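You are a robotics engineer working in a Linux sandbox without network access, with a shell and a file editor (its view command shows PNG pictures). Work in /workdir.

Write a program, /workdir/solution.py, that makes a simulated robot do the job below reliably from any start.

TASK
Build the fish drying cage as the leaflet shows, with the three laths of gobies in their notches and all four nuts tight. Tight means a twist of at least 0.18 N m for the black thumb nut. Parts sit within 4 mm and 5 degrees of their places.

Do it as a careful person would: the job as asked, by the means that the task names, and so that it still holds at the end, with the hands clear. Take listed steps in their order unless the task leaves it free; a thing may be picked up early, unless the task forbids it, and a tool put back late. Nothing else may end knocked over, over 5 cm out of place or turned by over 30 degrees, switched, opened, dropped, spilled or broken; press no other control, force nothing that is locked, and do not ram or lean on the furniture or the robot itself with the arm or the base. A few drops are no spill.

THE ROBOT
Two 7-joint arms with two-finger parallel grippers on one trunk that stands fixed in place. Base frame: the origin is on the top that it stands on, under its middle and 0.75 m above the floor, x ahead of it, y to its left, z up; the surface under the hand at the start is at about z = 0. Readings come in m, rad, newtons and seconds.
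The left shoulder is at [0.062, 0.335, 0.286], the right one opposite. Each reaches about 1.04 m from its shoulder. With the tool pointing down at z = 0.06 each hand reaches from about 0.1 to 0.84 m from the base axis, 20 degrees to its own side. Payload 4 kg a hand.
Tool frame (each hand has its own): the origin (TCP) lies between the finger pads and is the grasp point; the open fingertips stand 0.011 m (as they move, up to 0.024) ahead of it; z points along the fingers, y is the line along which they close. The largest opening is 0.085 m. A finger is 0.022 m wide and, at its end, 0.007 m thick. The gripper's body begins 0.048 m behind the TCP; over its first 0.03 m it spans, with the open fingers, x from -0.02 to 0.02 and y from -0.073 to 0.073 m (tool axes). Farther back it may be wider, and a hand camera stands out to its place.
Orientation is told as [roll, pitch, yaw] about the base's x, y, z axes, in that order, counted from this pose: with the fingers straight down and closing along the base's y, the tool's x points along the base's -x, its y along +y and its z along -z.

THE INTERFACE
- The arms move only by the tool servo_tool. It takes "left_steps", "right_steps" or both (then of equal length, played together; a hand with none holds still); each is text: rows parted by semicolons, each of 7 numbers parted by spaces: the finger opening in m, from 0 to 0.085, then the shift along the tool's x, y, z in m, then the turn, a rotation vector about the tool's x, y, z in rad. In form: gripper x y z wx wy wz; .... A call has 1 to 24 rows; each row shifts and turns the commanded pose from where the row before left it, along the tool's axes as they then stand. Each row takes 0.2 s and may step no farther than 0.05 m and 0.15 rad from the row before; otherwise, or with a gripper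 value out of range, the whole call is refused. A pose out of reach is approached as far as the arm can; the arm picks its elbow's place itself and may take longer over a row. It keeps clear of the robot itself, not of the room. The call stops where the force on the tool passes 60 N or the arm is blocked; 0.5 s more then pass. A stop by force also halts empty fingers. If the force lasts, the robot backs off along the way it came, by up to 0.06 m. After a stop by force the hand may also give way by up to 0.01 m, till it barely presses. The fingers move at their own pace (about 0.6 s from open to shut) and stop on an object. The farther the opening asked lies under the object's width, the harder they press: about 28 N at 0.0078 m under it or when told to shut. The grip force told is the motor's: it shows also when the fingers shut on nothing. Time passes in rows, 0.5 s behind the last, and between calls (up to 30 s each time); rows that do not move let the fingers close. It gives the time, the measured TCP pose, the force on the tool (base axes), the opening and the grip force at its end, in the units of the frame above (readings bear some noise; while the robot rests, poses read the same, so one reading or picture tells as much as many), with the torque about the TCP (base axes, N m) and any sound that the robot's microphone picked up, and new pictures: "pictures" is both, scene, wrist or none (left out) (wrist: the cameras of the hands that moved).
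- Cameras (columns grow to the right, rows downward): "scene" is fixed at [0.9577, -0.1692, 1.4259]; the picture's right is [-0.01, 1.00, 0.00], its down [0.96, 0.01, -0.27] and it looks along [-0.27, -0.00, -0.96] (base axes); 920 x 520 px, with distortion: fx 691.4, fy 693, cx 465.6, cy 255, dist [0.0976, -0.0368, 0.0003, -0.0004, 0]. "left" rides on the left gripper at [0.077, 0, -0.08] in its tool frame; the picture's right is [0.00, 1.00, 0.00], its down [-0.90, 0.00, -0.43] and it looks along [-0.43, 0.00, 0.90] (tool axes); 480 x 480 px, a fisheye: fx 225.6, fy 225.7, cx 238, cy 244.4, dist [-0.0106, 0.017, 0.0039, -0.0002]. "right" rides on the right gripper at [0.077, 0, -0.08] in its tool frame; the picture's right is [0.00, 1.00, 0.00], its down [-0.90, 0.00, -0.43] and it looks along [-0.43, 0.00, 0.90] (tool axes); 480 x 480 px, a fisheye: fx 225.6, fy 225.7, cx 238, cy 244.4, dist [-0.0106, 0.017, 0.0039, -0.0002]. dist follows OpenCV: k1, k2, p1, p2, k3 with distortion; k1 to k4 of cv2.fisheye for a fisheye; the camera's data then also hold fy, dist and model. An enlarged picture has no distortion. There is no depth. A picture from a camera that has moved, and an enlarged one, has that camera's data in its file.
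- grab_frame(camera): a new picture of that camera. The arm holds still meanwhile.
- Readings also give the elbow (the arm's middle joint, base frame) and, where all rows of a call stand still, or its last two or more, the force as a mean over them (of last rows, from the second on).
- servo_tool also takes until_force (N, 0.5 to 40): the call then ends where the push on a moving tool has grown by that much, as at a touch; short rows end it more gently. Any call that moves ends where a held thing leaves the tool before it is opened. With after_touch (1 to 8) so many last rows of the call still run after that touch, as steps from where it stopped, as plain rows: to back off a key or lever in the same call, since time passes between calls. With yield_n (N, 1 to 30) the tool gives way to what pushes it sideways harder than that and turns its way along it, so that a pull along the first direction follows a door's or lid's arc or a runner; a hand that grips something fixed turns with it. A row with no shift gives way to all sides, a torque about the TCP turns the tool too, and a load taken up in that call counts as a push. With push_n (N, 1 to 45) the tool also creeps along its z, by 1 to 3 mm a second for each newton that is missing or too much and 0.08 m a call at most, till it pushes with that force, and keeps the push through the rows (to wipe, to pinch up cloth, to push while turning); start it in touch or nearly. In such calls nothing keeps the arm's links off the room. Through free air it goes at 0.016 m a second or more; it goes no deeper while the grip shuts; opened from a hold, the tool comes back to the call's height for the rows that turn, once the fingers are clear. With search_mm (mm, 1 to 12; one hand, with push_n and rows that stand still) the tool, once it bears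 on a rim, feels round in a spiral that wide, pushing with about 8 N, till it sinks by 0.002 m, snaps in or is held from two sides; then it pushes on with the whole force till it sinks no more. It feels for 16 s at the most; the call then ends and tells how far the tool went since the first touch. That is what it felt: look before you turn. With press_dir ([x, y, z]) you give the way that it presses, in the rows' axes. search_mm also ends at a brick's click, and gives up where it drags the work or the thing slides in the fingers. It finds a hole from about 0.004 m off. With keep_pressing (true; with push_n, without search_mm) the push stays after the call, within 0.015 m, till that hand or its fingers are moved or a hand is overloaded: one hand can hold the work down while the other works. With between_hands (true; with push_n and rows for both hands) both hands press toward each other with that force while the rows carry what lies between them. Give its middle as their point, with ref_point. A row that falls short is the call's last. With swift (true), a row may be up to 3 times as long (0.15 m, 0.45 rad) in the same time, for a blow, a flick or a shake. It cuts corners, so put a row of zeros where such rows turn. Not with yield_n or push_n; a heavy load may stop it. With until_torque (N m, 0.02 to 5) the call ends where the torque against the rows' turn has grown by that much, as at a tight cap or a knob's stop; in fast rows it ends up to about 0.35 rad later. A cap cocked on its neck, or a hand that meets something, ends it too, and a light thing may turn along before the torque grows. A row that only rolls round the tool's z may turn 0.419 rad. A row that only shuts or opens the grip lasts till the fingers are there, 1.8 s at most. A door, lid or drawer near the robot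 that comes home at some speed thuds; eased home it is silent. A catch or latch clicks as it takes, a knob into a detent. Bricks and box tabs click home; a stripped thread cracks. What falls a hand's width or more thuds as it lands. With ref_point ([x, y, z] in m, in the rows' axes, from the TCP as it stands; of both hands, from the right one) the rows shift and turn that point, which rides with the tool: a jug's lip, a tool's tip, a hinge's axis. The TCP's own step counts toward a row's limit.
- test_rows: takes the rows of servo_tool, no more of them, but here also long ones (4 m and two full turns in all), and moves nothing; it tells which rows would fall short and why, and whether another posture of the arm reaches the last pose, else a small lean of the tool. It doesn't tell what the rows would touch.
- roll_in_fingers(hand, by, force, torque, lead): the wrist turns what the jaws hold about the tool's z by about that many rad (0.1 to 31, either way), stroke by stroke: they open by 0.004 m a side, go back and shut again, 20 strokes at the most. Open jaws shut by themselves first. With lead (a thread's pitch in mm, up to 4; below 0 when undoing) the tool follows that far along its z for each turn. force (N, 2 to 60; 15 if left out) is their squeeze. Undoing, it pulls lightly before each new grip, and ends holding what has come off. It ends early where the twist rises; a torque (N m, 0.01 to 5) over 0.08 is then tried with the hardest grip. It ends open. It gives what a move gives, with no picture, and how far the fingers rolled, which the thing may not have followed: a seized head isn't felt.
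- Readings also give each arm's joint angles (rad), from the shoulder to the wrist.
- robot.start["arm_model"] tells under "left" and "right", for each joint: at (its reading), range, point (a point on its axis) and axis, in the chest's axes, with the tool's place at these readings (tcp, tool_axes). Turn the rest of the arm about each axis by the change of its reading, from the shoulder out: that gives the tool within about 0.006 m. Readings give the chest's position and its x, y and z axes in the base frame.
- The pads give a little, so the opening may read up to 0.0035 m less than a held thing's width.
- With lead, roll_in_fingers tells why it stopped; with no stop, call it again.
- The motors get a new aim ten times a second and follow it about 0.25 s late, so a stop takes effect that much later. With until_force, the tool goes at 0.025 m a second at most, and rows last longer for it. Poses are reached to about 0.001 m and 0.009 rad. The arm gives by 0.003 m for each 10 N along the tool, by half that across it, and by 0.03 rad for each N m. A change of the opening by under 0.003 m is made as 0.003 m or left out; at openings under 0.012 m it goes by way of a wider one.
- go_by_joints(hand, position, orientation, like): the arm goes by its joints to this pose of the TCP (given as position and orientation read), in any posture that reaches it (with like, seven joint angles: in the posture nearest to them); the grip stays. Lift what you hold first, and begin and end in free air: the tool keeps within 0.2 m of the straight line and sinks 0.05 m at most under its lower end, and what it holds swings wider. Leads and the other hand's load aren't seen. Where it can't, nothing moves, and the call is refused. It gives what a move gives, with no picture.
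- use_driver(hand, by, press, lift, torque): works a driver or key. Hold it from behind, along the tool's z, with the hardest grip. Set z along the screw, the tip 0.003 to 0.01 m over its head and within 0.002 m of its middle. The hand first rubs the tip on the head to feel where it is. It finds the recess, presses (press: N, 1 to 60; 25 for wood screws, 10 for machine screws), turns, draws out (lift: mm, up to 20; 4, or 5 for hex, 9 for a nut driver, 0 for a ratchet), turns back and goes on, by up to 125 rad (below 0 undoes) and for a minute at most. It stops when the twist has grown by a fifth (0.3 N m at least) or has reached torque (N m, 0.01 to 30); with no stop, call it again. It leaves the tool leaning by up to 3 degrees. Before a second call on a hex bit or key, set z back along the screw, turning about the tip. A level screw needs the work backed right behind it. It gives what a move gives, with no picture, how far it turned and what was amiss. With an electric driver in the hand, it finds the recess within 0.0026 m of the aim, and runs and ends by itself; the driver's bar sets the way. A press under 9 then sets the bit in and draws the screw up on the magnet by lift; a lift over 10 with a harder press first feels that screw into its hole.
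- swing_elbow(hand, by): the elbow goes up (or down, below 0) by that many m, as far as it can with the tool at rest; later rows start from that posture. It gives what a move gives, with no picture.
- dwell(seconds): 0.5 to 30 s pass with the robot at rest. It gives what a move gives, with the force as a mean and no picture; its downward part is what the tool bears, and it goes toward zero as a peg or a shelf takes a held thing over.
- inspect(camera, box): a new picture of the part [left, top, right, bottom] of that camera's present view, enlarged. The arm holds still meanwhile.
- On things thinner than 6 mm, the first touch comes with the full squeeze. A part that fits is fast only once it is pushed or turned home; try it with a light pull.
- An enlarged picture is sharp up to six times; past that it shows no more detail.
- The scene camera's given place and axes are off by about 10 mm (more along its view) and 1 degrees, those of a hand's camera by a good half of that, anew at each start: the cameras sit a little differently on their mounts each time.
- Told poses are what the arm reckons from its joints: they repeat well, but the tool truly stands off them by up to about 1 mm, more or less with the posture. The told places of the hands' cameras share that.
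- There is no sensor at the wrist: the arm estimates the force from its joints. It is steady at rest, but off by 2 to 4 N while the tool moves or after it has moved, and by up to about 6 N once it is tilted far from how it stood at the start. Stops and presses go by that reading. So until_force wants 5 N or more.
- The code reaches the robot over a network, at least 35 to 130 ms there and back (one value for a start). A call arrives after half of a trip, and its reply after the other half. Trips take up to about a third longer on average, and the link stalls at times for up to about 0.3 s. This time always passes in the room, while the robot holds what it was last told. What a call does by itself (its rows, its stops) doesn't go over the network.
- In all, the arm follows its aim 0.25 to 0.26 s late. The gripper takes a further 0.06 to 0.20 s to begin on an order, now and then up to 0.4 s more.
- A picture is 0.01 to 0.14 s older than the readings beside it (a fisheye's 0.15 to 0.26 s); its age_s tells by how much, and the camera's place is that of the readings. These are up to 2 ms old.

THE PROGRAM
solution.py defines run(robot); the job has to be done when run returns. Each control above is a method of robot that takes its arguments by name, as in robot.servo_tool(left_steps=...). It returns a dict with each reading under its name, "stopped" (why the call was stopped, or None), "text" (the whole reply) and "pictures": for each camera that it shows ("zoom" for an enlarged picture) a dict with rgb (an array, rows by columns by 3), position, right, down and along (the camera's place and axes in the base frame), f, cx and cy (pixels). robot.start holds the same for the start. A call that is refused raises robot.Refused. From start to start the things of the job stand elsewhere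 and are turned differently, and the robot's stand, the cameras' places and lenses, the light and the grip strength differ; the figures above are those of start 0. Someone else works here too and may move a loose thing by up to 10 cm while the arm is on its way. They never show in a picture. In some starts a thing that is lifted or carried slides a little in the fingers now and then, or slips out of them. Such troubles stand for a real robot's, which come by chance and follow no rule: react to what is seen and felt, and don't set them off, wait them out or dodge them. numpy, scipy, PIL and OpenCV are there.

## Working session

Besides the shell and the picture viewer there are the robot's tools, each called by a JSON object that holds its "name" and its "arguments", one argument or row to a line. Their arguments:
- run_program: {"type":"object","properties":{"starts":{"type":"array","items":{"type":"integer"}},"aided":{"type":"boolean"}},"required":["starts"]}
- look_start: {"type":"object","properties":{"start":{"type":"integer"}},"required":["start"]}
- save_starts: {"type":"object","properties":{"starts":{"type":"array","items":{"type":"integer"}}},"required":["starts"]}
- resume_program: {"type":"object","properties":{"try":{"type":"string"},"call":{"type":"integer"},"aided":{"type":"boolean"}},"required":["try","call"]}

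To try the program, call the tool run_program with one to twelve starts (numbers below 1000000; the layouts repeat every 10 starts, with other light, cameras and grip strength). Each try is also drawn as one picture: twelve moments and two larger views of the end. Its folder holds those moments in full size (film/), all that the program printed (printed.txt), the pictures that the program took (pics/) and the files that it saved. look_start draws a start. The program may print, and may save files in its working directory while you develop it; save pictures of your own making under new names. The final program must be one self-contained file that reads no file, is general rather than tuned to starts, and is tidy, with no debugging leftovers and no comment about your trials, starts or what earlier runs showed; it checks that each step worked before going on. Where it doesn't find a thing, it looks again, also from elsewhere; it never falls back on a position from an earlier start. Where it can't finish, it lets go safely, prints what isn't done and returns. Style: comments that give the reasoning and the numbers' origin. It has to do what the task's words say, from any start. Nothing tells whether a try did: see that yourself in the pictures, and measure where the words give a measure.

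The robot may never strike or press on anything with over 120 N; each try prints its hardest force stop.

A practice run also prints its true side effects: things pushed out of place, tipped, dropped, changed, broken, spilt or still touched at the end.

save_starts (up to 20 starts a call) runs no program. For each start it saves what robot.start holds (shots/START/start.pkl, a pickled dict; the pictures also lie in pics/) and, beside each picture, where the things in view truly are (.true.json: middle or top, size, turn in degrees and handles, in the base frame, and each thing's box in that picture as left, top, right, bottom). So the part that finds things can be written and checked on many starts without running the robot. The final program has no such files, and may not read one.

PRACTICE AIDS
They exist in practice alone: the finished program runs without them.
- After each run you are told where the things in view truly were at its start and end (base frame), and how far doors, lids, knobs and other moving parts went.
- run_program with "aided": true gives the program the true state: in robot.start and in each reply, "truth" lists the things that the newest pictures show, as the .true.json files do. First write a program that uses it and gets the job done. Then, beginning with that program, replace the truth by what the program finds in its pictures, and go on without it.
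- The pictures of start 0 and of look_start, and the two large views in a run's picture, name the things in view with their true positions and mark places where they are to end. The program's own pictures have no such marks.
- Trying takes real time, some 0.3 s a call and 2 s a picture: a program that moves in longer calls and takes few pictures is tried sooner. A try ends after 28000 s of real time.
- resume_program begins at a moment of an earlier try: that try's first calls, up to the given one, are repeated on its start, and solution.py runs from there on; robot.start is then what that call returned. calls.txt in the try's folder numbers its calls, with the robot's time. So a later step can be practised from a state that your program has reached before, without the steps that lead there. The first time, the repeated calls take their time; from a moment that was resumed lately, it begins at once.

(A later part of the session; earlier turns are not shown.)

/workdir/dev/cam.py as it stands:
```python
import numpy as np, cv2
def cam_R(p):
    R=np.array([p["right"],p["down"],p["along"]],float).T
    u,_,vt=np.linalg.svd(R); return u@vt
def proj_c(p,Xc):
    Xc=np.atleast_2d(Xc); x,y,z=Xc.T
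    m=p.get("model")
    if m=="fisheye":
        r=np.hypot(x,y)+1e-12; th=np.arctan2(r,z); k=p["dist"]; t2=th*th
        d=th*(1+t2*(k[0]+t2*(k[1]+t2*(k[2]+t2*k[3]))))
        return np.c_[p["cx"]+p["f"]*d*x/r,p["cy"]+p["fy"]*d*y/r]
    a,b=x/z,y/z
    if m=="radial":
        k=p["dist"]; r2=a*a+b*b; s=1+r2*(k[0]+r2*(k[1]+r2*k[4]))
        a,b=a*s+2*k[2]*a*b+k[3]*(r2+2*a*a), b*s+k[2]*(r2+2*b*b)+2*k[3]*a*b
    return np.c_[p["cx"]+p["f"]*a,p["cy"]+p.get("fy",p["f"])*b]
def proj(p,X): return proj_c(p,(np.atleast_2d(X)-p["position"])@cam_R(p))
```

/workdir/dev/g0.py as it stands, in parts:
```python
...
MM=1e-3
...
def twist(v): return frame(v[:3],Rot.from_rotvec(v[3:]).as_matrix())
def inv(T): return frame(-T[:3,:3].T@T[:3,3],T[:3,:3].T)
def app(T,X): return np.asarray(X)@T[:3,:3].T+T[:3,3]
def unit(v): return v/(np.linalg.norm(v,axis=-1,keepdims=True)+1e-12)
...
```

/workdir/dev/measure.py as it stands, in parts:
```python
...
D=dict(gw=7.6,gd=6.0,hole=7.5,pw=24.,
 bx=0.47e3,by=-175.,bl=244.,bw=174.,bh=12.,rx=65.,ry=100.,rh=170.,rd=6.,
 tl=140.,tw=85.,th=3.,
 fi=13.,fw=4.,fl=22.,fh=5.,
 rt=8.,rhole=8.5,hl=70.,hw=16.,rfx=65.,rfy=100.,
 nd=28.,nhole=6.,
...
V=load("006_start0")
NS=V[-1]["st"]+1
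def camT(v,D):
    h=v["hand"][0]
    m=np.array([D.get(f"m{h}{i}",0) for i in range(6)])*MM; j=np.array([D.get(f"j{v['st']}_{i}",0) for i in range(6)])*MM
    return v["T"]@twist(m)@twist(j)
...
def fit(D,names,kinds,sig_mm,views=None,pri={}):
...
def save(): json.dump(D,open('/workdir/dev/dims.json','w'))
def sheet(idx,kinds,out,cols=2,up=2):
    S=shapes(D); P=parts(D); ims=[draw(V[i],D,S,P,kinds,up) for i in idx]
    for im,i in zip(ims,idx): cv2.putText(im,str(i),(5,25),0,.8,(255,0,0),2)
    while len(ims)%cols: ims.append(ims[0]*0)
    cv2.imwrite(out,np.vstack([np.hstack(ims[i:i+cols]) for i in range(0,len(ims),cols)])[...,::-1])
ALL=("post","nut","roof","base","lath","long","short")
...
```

View /tmp/a.png

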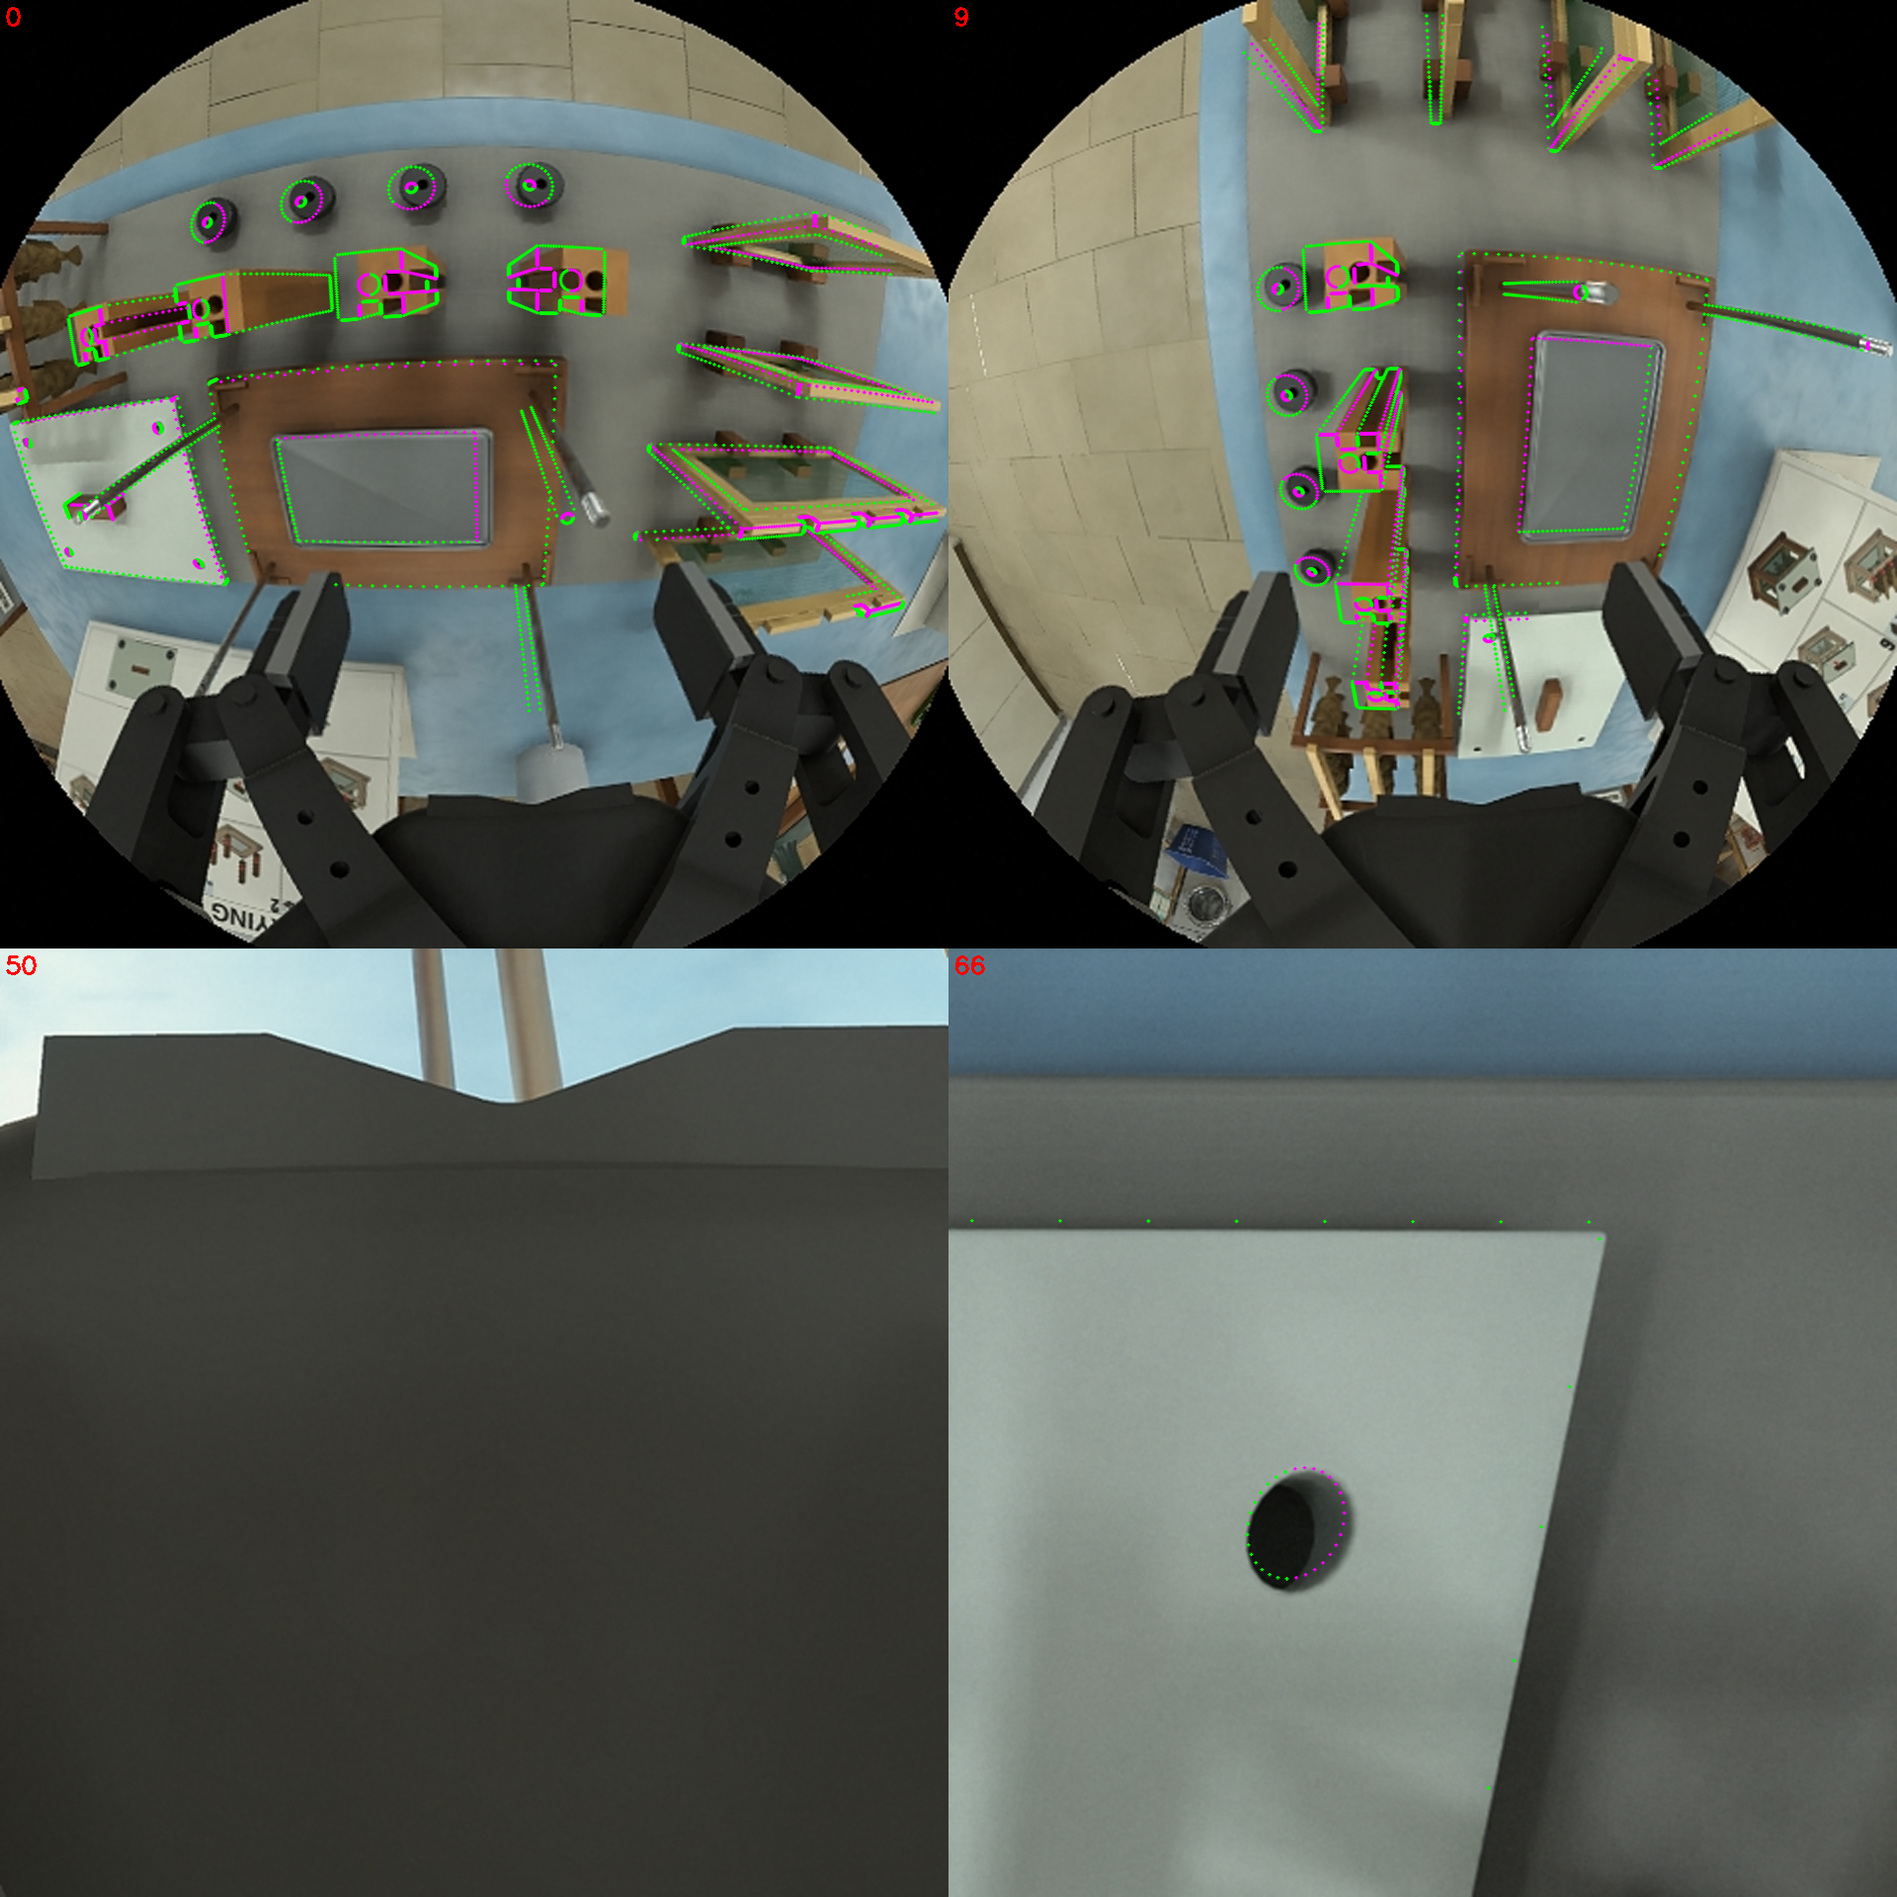

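```bash
cd /workdir; cat > dev/m2.py <<'EOF'
from measure import *
pts=[(1,(.608,-.28,.143),(307,244)),(2,(.608,-.21,.143),(821-480,258)),(8,(.67,-.28,.024),(1701-1440,741-480)),(10,(.608,-.28,.143),(328,1211-960)),(10,(.67,-.28,.024),(81,1240-960)),(11,(.608,-.21,.143),(817-480,1201-960)),(11,(.67,-.21,.024),(564-480,1311-960)),(47,(.67,-.28,.024),(1280-960,733-480)),(48,(.67,-.21,.024),(1763-1440,741-480))]
def f(x):
    return np.concatenate([proj_c(V[i],app(inv(V[i]["T"]@twist(x*MM)),P))[0]-q for i,P,q in pts])
r=least_squares(f,np.zeros(6)); print(r.x.round(1),r.fun.round(1))
for i in range(6): D[f"mr{i}"]=r.x[i]
mounts=[f"m{h}{i}" for h in "lr" for i in range(6)]
jit=[f"j{s}_{i}" for s in range(NS) for i in range(6)]
for sg in (1,.7):
    fit(D,mounts+["gw","gd","hole","rt","rhole","nd","nhole","rfx","rfy"],("post","nut","roof"),sg); print(np.round([D[m] for m in mounts],1))
print({k:round(D[k],2) for k in ["gw","gd","hole","rt","rhole","nd","nhole","rfx","rfy"]})
save()
sheet([0,1,3,4],ALL,"/tmp/a.png")
EOF
cd dev; time python3 m2.py
```

```text
[-10.9  17.7   9.5 111.7 -19.5  86.8] [ -21.5  -42.9  -13.     4.9  -45.4   65.2   -6.6    6.8   -0.3  105.
   34.1   22.3  -40.6 -271.9   40.4   46.6   26.2   80.5]
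n 21417 med px 0.773 med mm 0.79
[  3.3   0.2  -6.4  -4.5   4.9  -2.2 -11.6  17.4   8.6 107.4 -17.4  86.7]
n 20863 med px 0.74 med mm 0.755
[  3.3   0.2  -6.4  -4.4   4.8  -2.4 -11.9  16.9   7.9 102.7 -16.4  86.4]
{'gw': 7.4, 'gd': 5.92, 'hole': 7.26, 'rt': 8.66, 'rhole': 8.53, 'nd': 27.55, 'nhole': 5.95, 'rfx': 64.88, 'rfy': 99.91}
real	0m8.521s
user	0m8.253s
sys	0m0.623s
```

View /tmp/a.png

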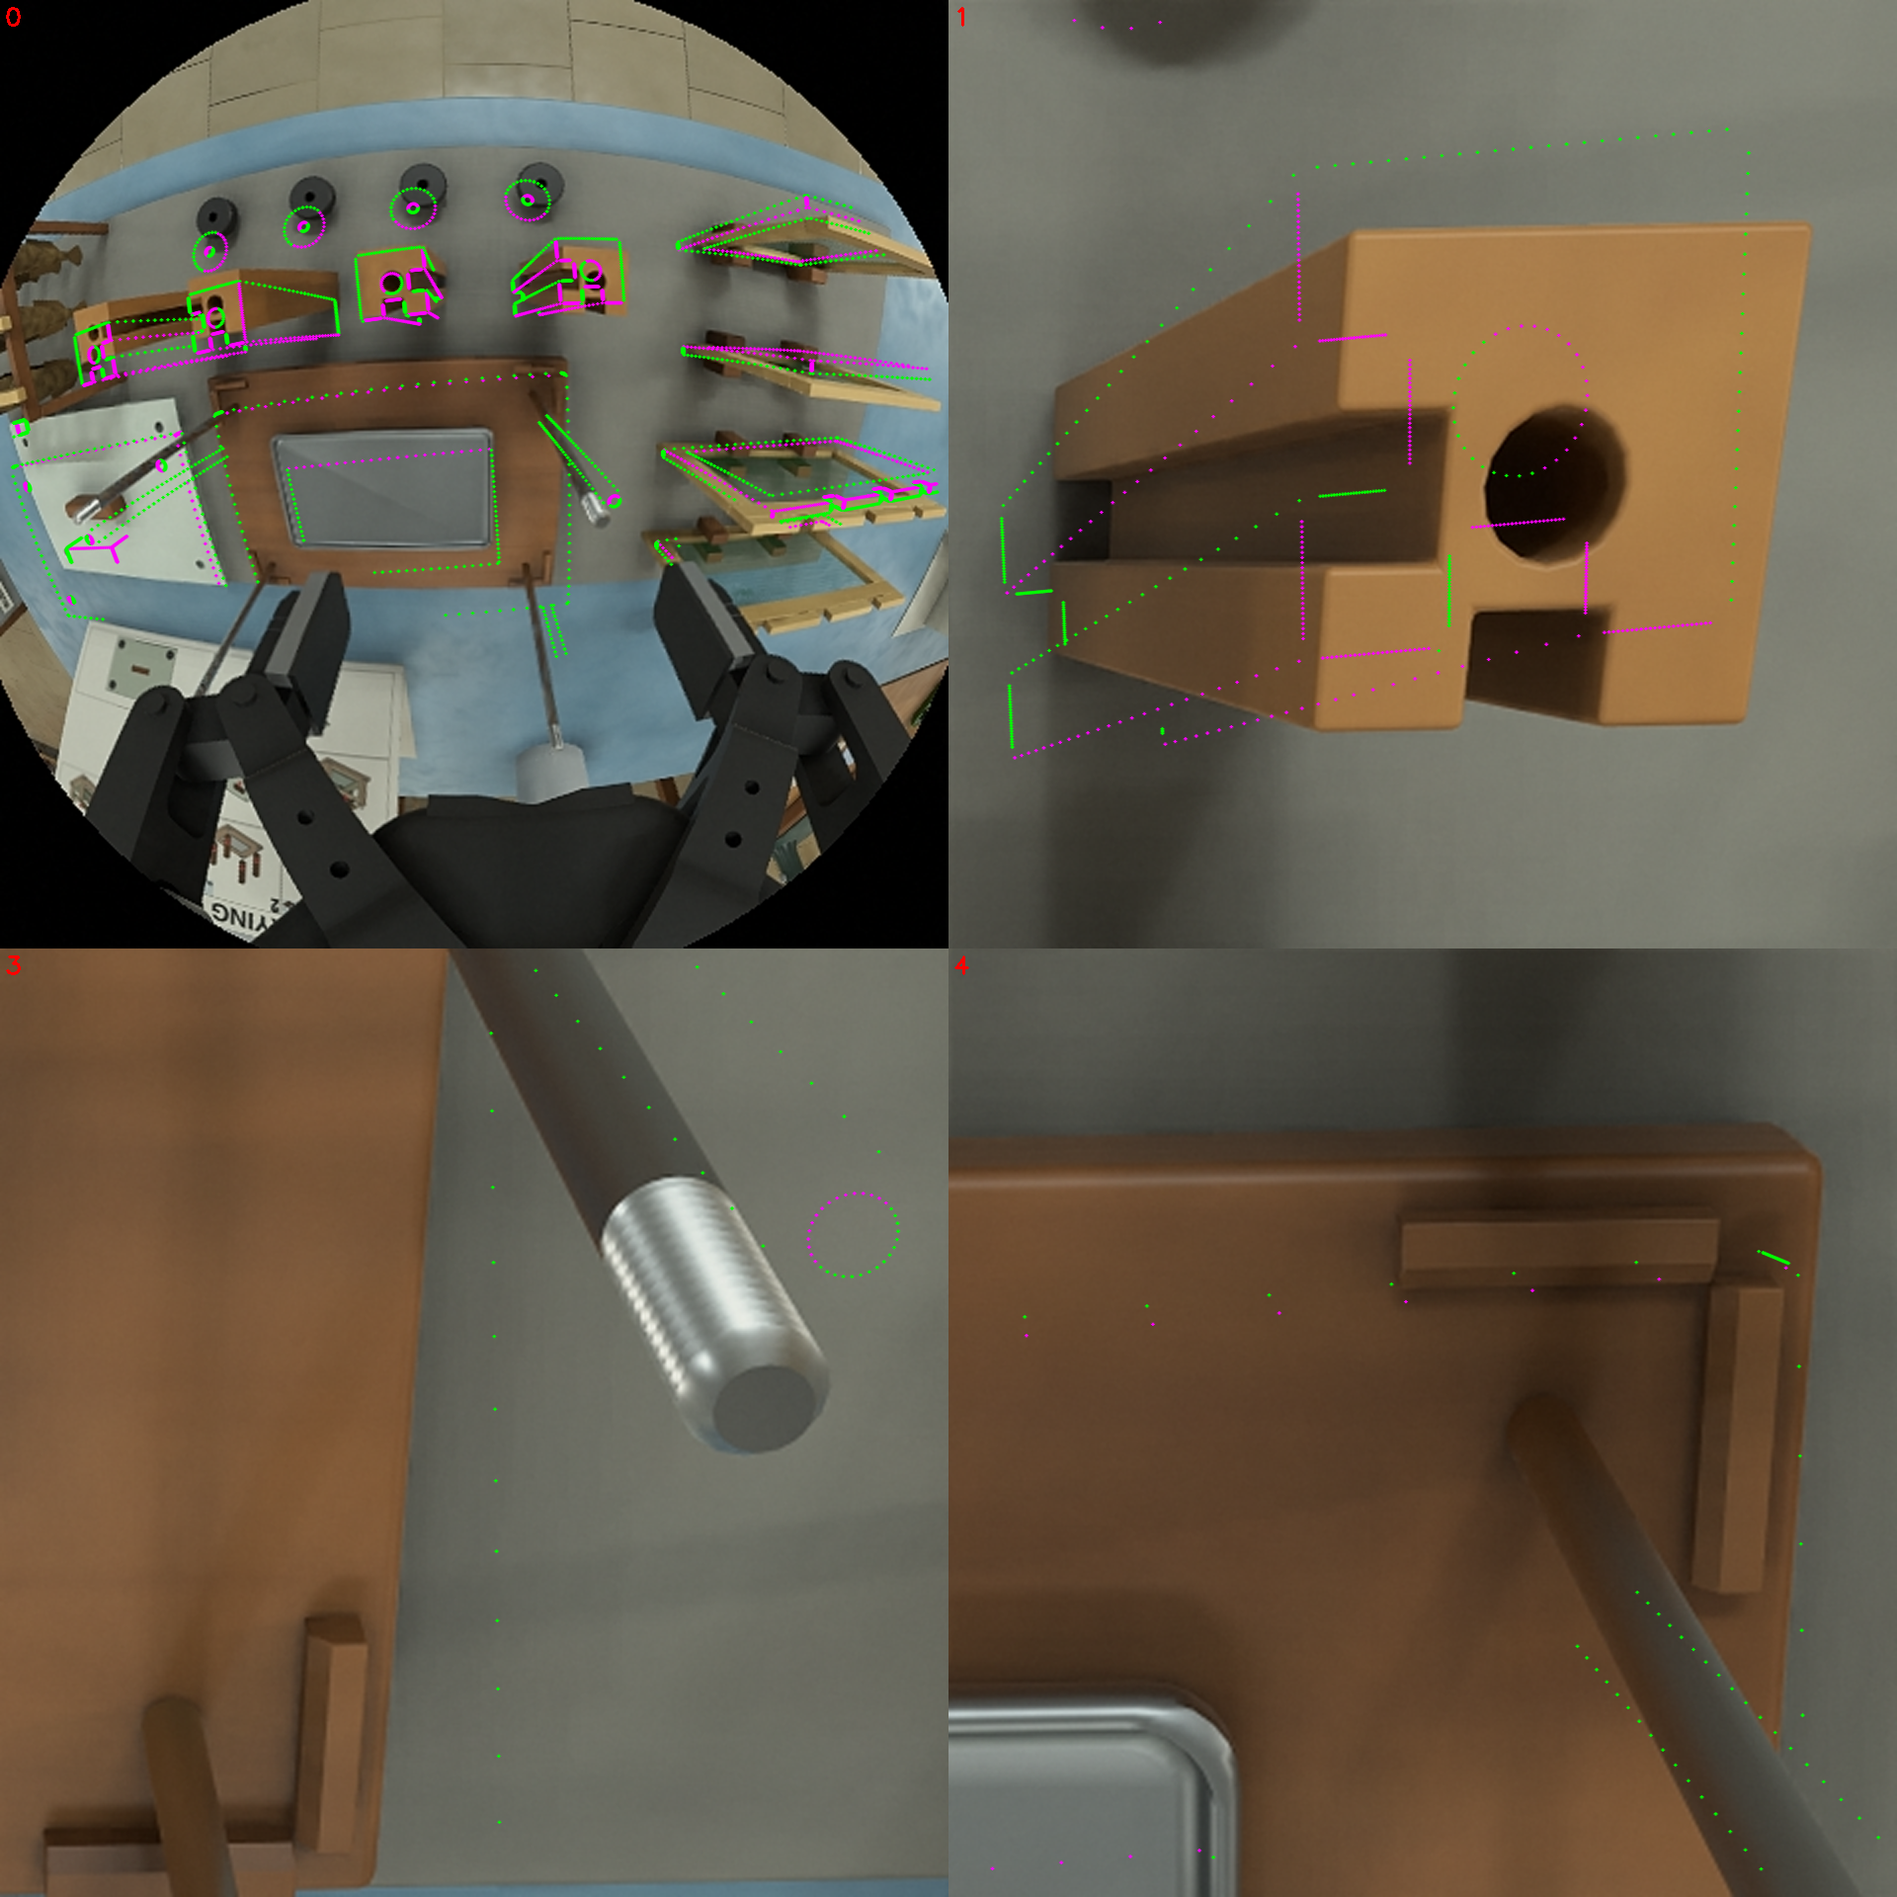

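```bash
cd /workdir/dev; sed -i 's/(11,(.67,-.21,.024),(564-480,1311-960)),//' m2.py; sed -i 's/^mounts=/D.update(gw=7.6,gd=6,hole=7.5,rt=8,nd=28,rfx=65,rfy=100)\nmounts=/' m2.py; time python3 m2.py
```

```text
[-7.8  0.8  2.7  1.8 -9.7 14.9] [-1.9 -2.2 -4.5 -3.5  0.8 -1.9  4.5  2.6  4.1  2.5  3.9  3.7 -2.2 -0.1
 -4.5 -1.8]
n 29640 med px 0.396 med mm 0.425
[ 3.3  0.2 -6.4 -4.6  4.7 -2.4 -7.8  0.6  1.7  0.2 -7.9 17.1]
n 29616 med px 0.388 med mm 0.407
[ 3.3  0.3 -6.4 -4.4  4.7 -2.5 -7.7  0.6  1.6  0.3 -7.8 17.3]
{'gw': 7.34, 'gd': 5.95, 'hole': 7.06, 'rt': 8.79, 'rhole': 8.54, 'nd': 27.68, 'nhole': 5.94, 'rfx': 64.92, 'rfy': 99.81}
real	0m8.896s
user	0m8.715s
sys	0m0.610s
```

View /tmp/a.png

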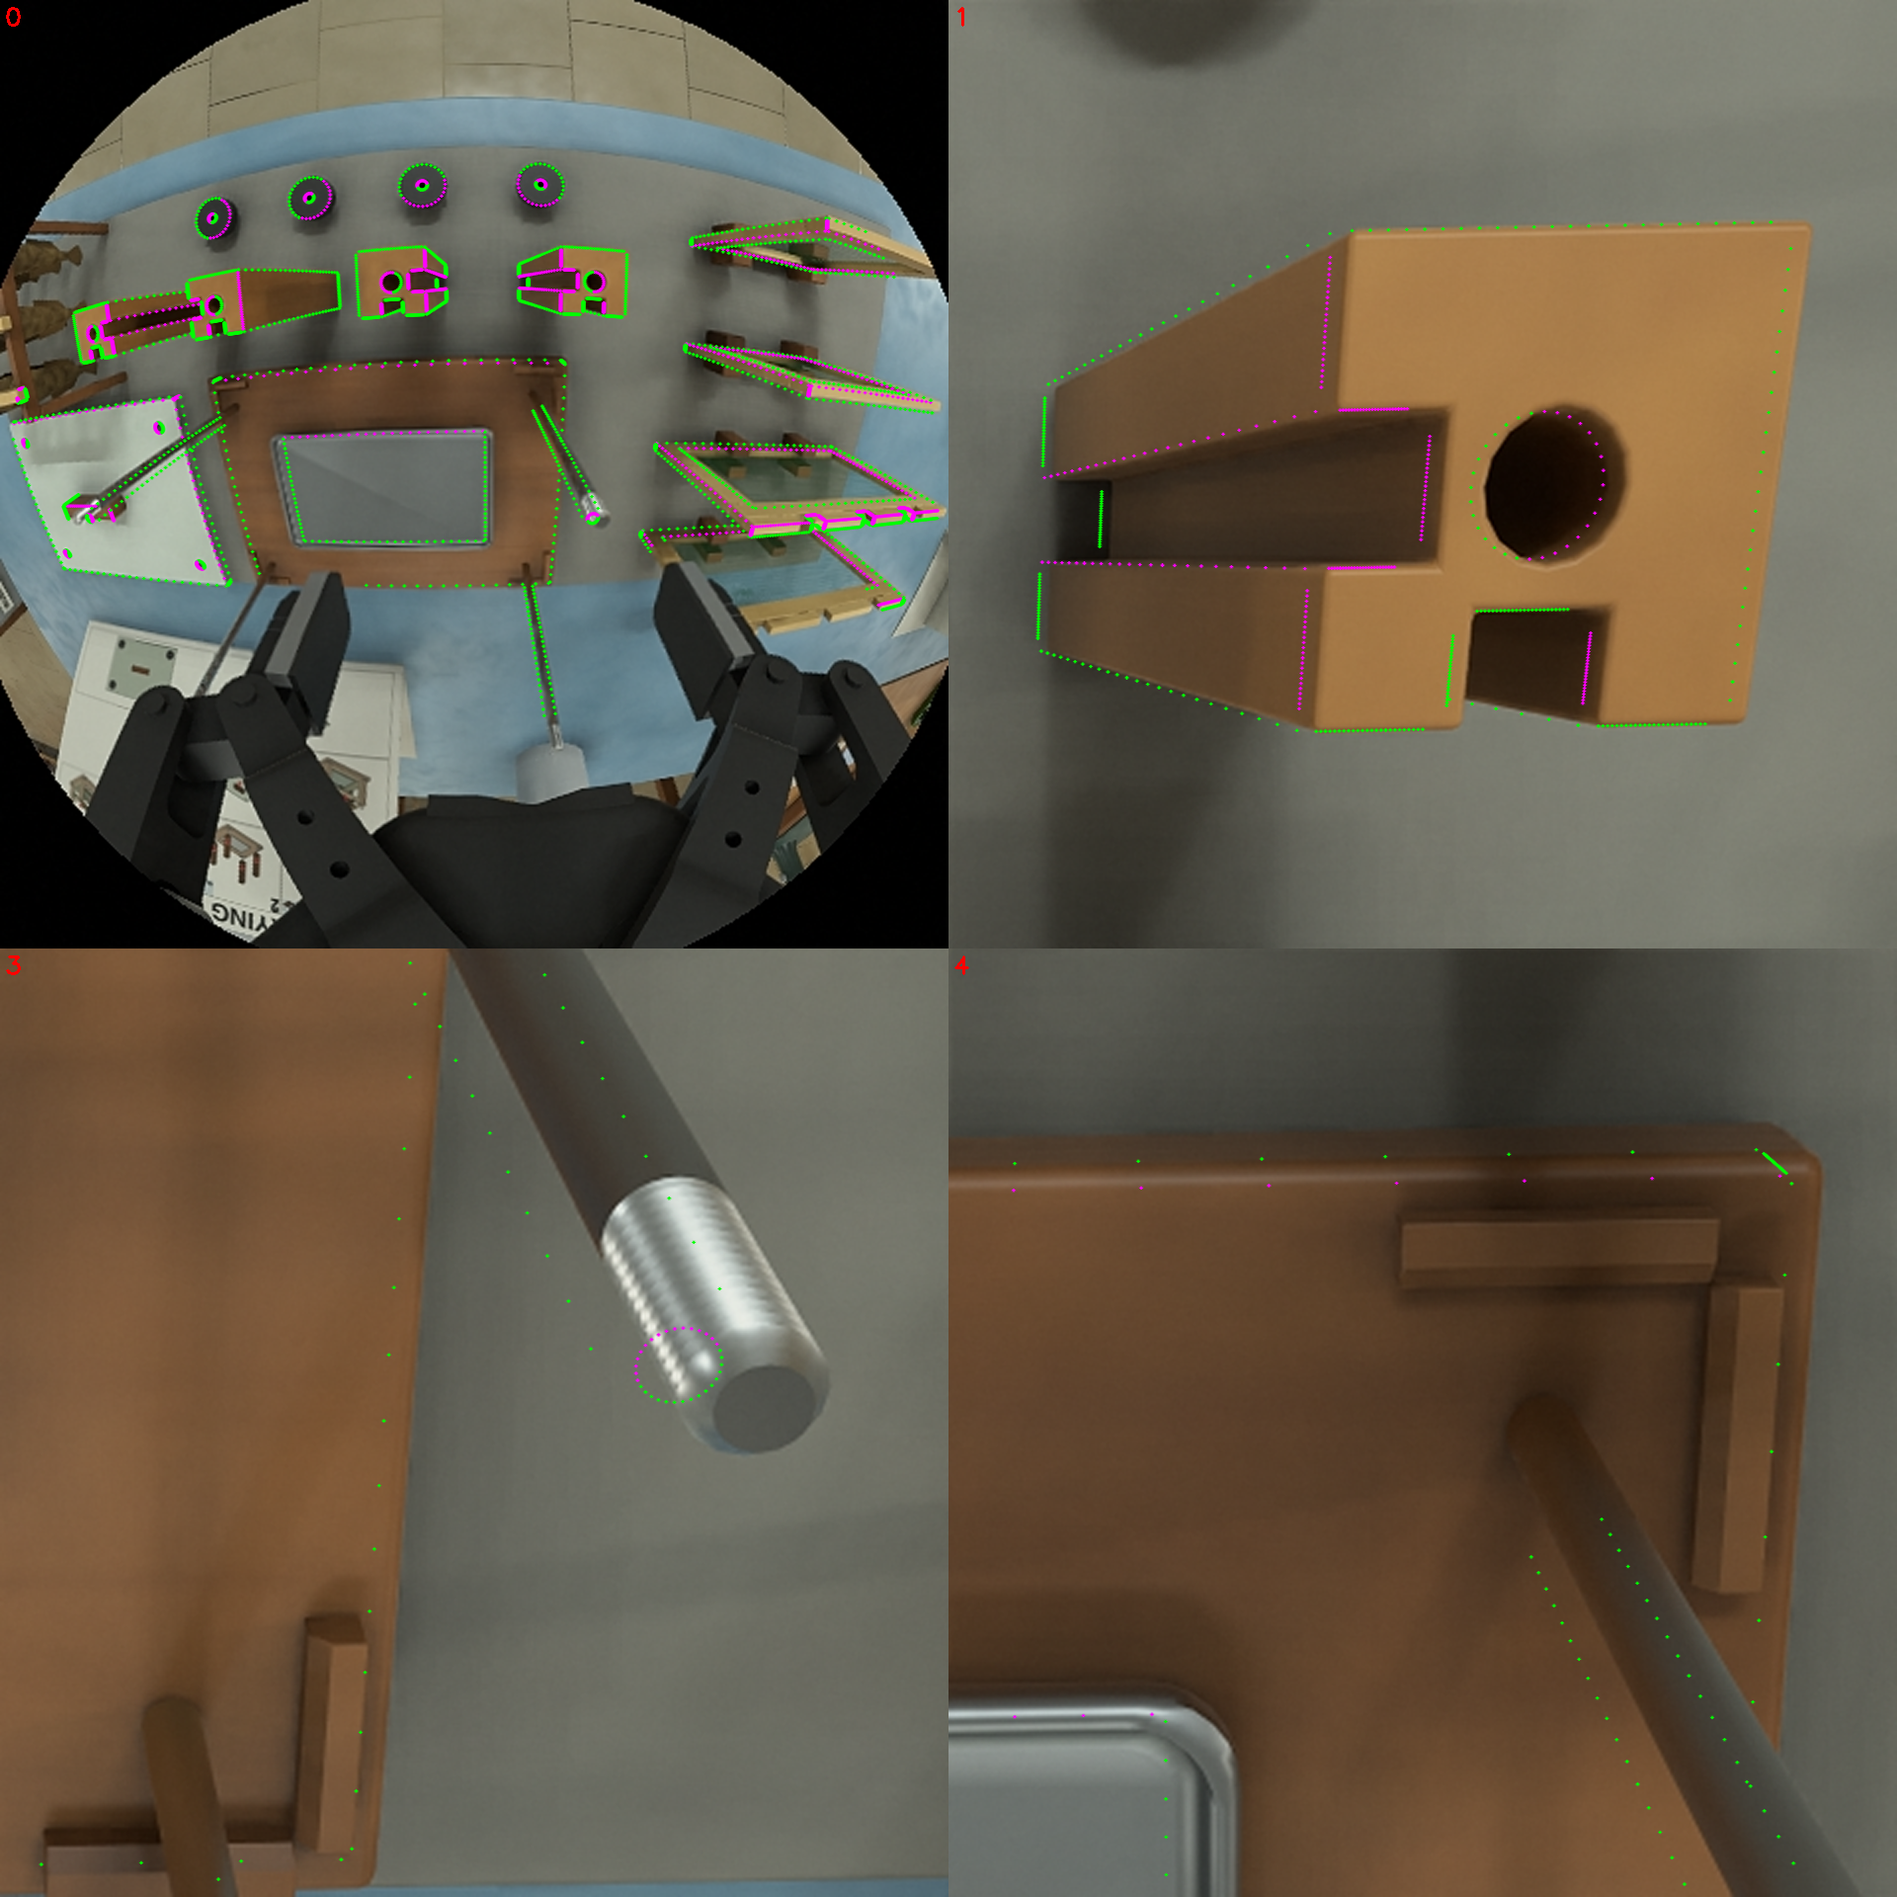

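```bash
cd /workdir/dev; cat > m3.py <<'EOF'
from measure import *
mounts=[f"m{h}{i}" for h in "lr" for i in range(6)]
jit=[f"j{s}_{i}" for s in range(NS) for i in range(6)]
dims=["gw","gd","hole","rt","rhole","nd","nhole","rfx","rfy","hl","hw"]
for sg in (1.2,.8,.5,.3):
    fit(D,mounts+jit+dims,("post","nut","roof"),sg); print(np.round([D[m] for m in mounts],1))
print({k:round(D[k],2) for k in dims})
for s in range(NS): print(s,np.round([D[f"j{s}_{i}"] for i in range(6)],2))
save()
def ray(i,uv):
    v=V[i]; C=camT(v,D); return C[:3,3],unit(C[:3,:3]@[(uv[0]-v["cx"])/v["f"],(uv[1]-v["cy"])/v["f"],1])
def tri(*obs):
    A=np.zeros((3,3));b=np.zeros(3)
    for i,uv in obs:
        o,d=ray(i,uv); M=np.eye(3)-np.outer(d,d); A+=M;b+=M@o
    return (np.linalg.solve(A,b)*1e3).round(2)
print("tip",tri((3,(1347-960,233)),(12,(1278-960,1199-960))))
print("tip2",tri((7,(1252-960,727-480)),(16,(1244-960,1697-1440))))
print("foot",tri((4,(1740-1440,240)),(13,(1697-1440,1213-960))))
print("corner top",tri((4,(1878-1440,108)),(13,(1585-1440,1078-960))))
print("tray",tri((4,(1570-1440,385)),(13,(1822-1440,1378-960))))
print("fenceA top in far",tri((4,(1668-1440,156)),(13,(1620-1440,1290-960))))
print("fenceA top out far",tri((4,(1669-1440,137)),(13,(1602-1440,1290-960))))
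print("fenceA top out near",tri((4,(1830-1440,137)),(13,(1605-1440,1133-960))))
print("fenceA low in far",tri((4,(1670-1440,171)),(13,(1633-1440,1290-960))))
sheet([1,10,13,66],ALL,"/tmp/a.png")
EOF
time python3 m3.py
```

```text
n 29674 med px 0.304 med mm 0.287
[ 3.6  0.6 -6.6 -3.9  4.1 -3.1 -8.   0.4  2.   0.2 -7.5 16.9]
n 29637 med px 0.311 med mm 0.288
[ 3.6  0.6 -6.6 -3.6  4.  -3.3 -8.1  0.4  2.   0.3 -7.3 16.8]
n 29624 med px 0.311 med mm 0.3
[ 3.6  0.7 -6.6 -3.3  3.9 -3.5 -8.1  0.4  2.   0.4 -7.2 16.9]
n 29552 med px 0.311 med mm 0.307
[ 3.6  0.7 -6.6 -3.2  3.9 -3.5 -8.1  0.4  2.   0.5 -7.2 16.9]
{'gw': 7.38, 'gd': 5.98, 'hole': 7.41, 'rt': 8.84, 'rhole': 9.1, 'nd': 28.21, 'nhole': 6.59, 'rfx': 64.99, 'rfy': 99.99, 'hl': 68.78, 'hw': 15.5}
0 [-0.33  0.1   0.05  0.54 -1.04  0.1 ]
1 [ 0.33  0.21  0.17 -1.74  0.53 -0.81]
2 [-0.04  0.03  0.07 -0.32 -0.07  0.28]
3 [ 0.22 -0.32 -0.1   0.98  1.19  2.24]
4 [ 0.   -0.1  -0.11  0.57 -0.62  0.15]
5 [ 0.21 -0.11 -0.27  0.38  0.45  0.04]
6 [ 0.02  0.06 -0.04 -0.16 -0.23 -0.6 ]
7 [ 0.02  0.1   0.01 -0.38  0.17 -0.36]
8 [-0.44  0.01  0.23  0.14 -0.55 -0.67]
9 [-0.09 -0.06  0.2   0.01 -0.71  0.23]
10 [ 0.09  0.16 -0.04 -0.52  0.36  0.46]
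11 [ 0.   -0.02  0.    0.02  0.03  0.2 ]
12 [-0.21 -0.35 -0.23  1.23 -0.2  -0.71]
13 [ 0.12  0.12  0.13 -1.13  0.53  0.38]
14 [ 0.13 -0.04 -0.15 -0.15  0.76  0.06]
15 [-0.02  0.18  0.08  0.47 -0.68 -0.7 ]
tip [ 537.94 -275.11  186.11]
tip2 [538.55 -76.49 186.85]
foot [ 538.99 -274.84   29.12]
corner top [ 559.31 -295.93   27.53]
tray [ 514.38 -247.15   29.28]
fenceA top in far [ 552.46 -262.62   30.12]
fenceA top out far [ 555.71 -262.65   31.08]
fenceA top out near [ 556.4  -287.19   35.21]
fenceA low in far [ 550.53 -262.73   32.49]
real	0m46.273s
user	0m47.684s
sys	0m0.897s
```

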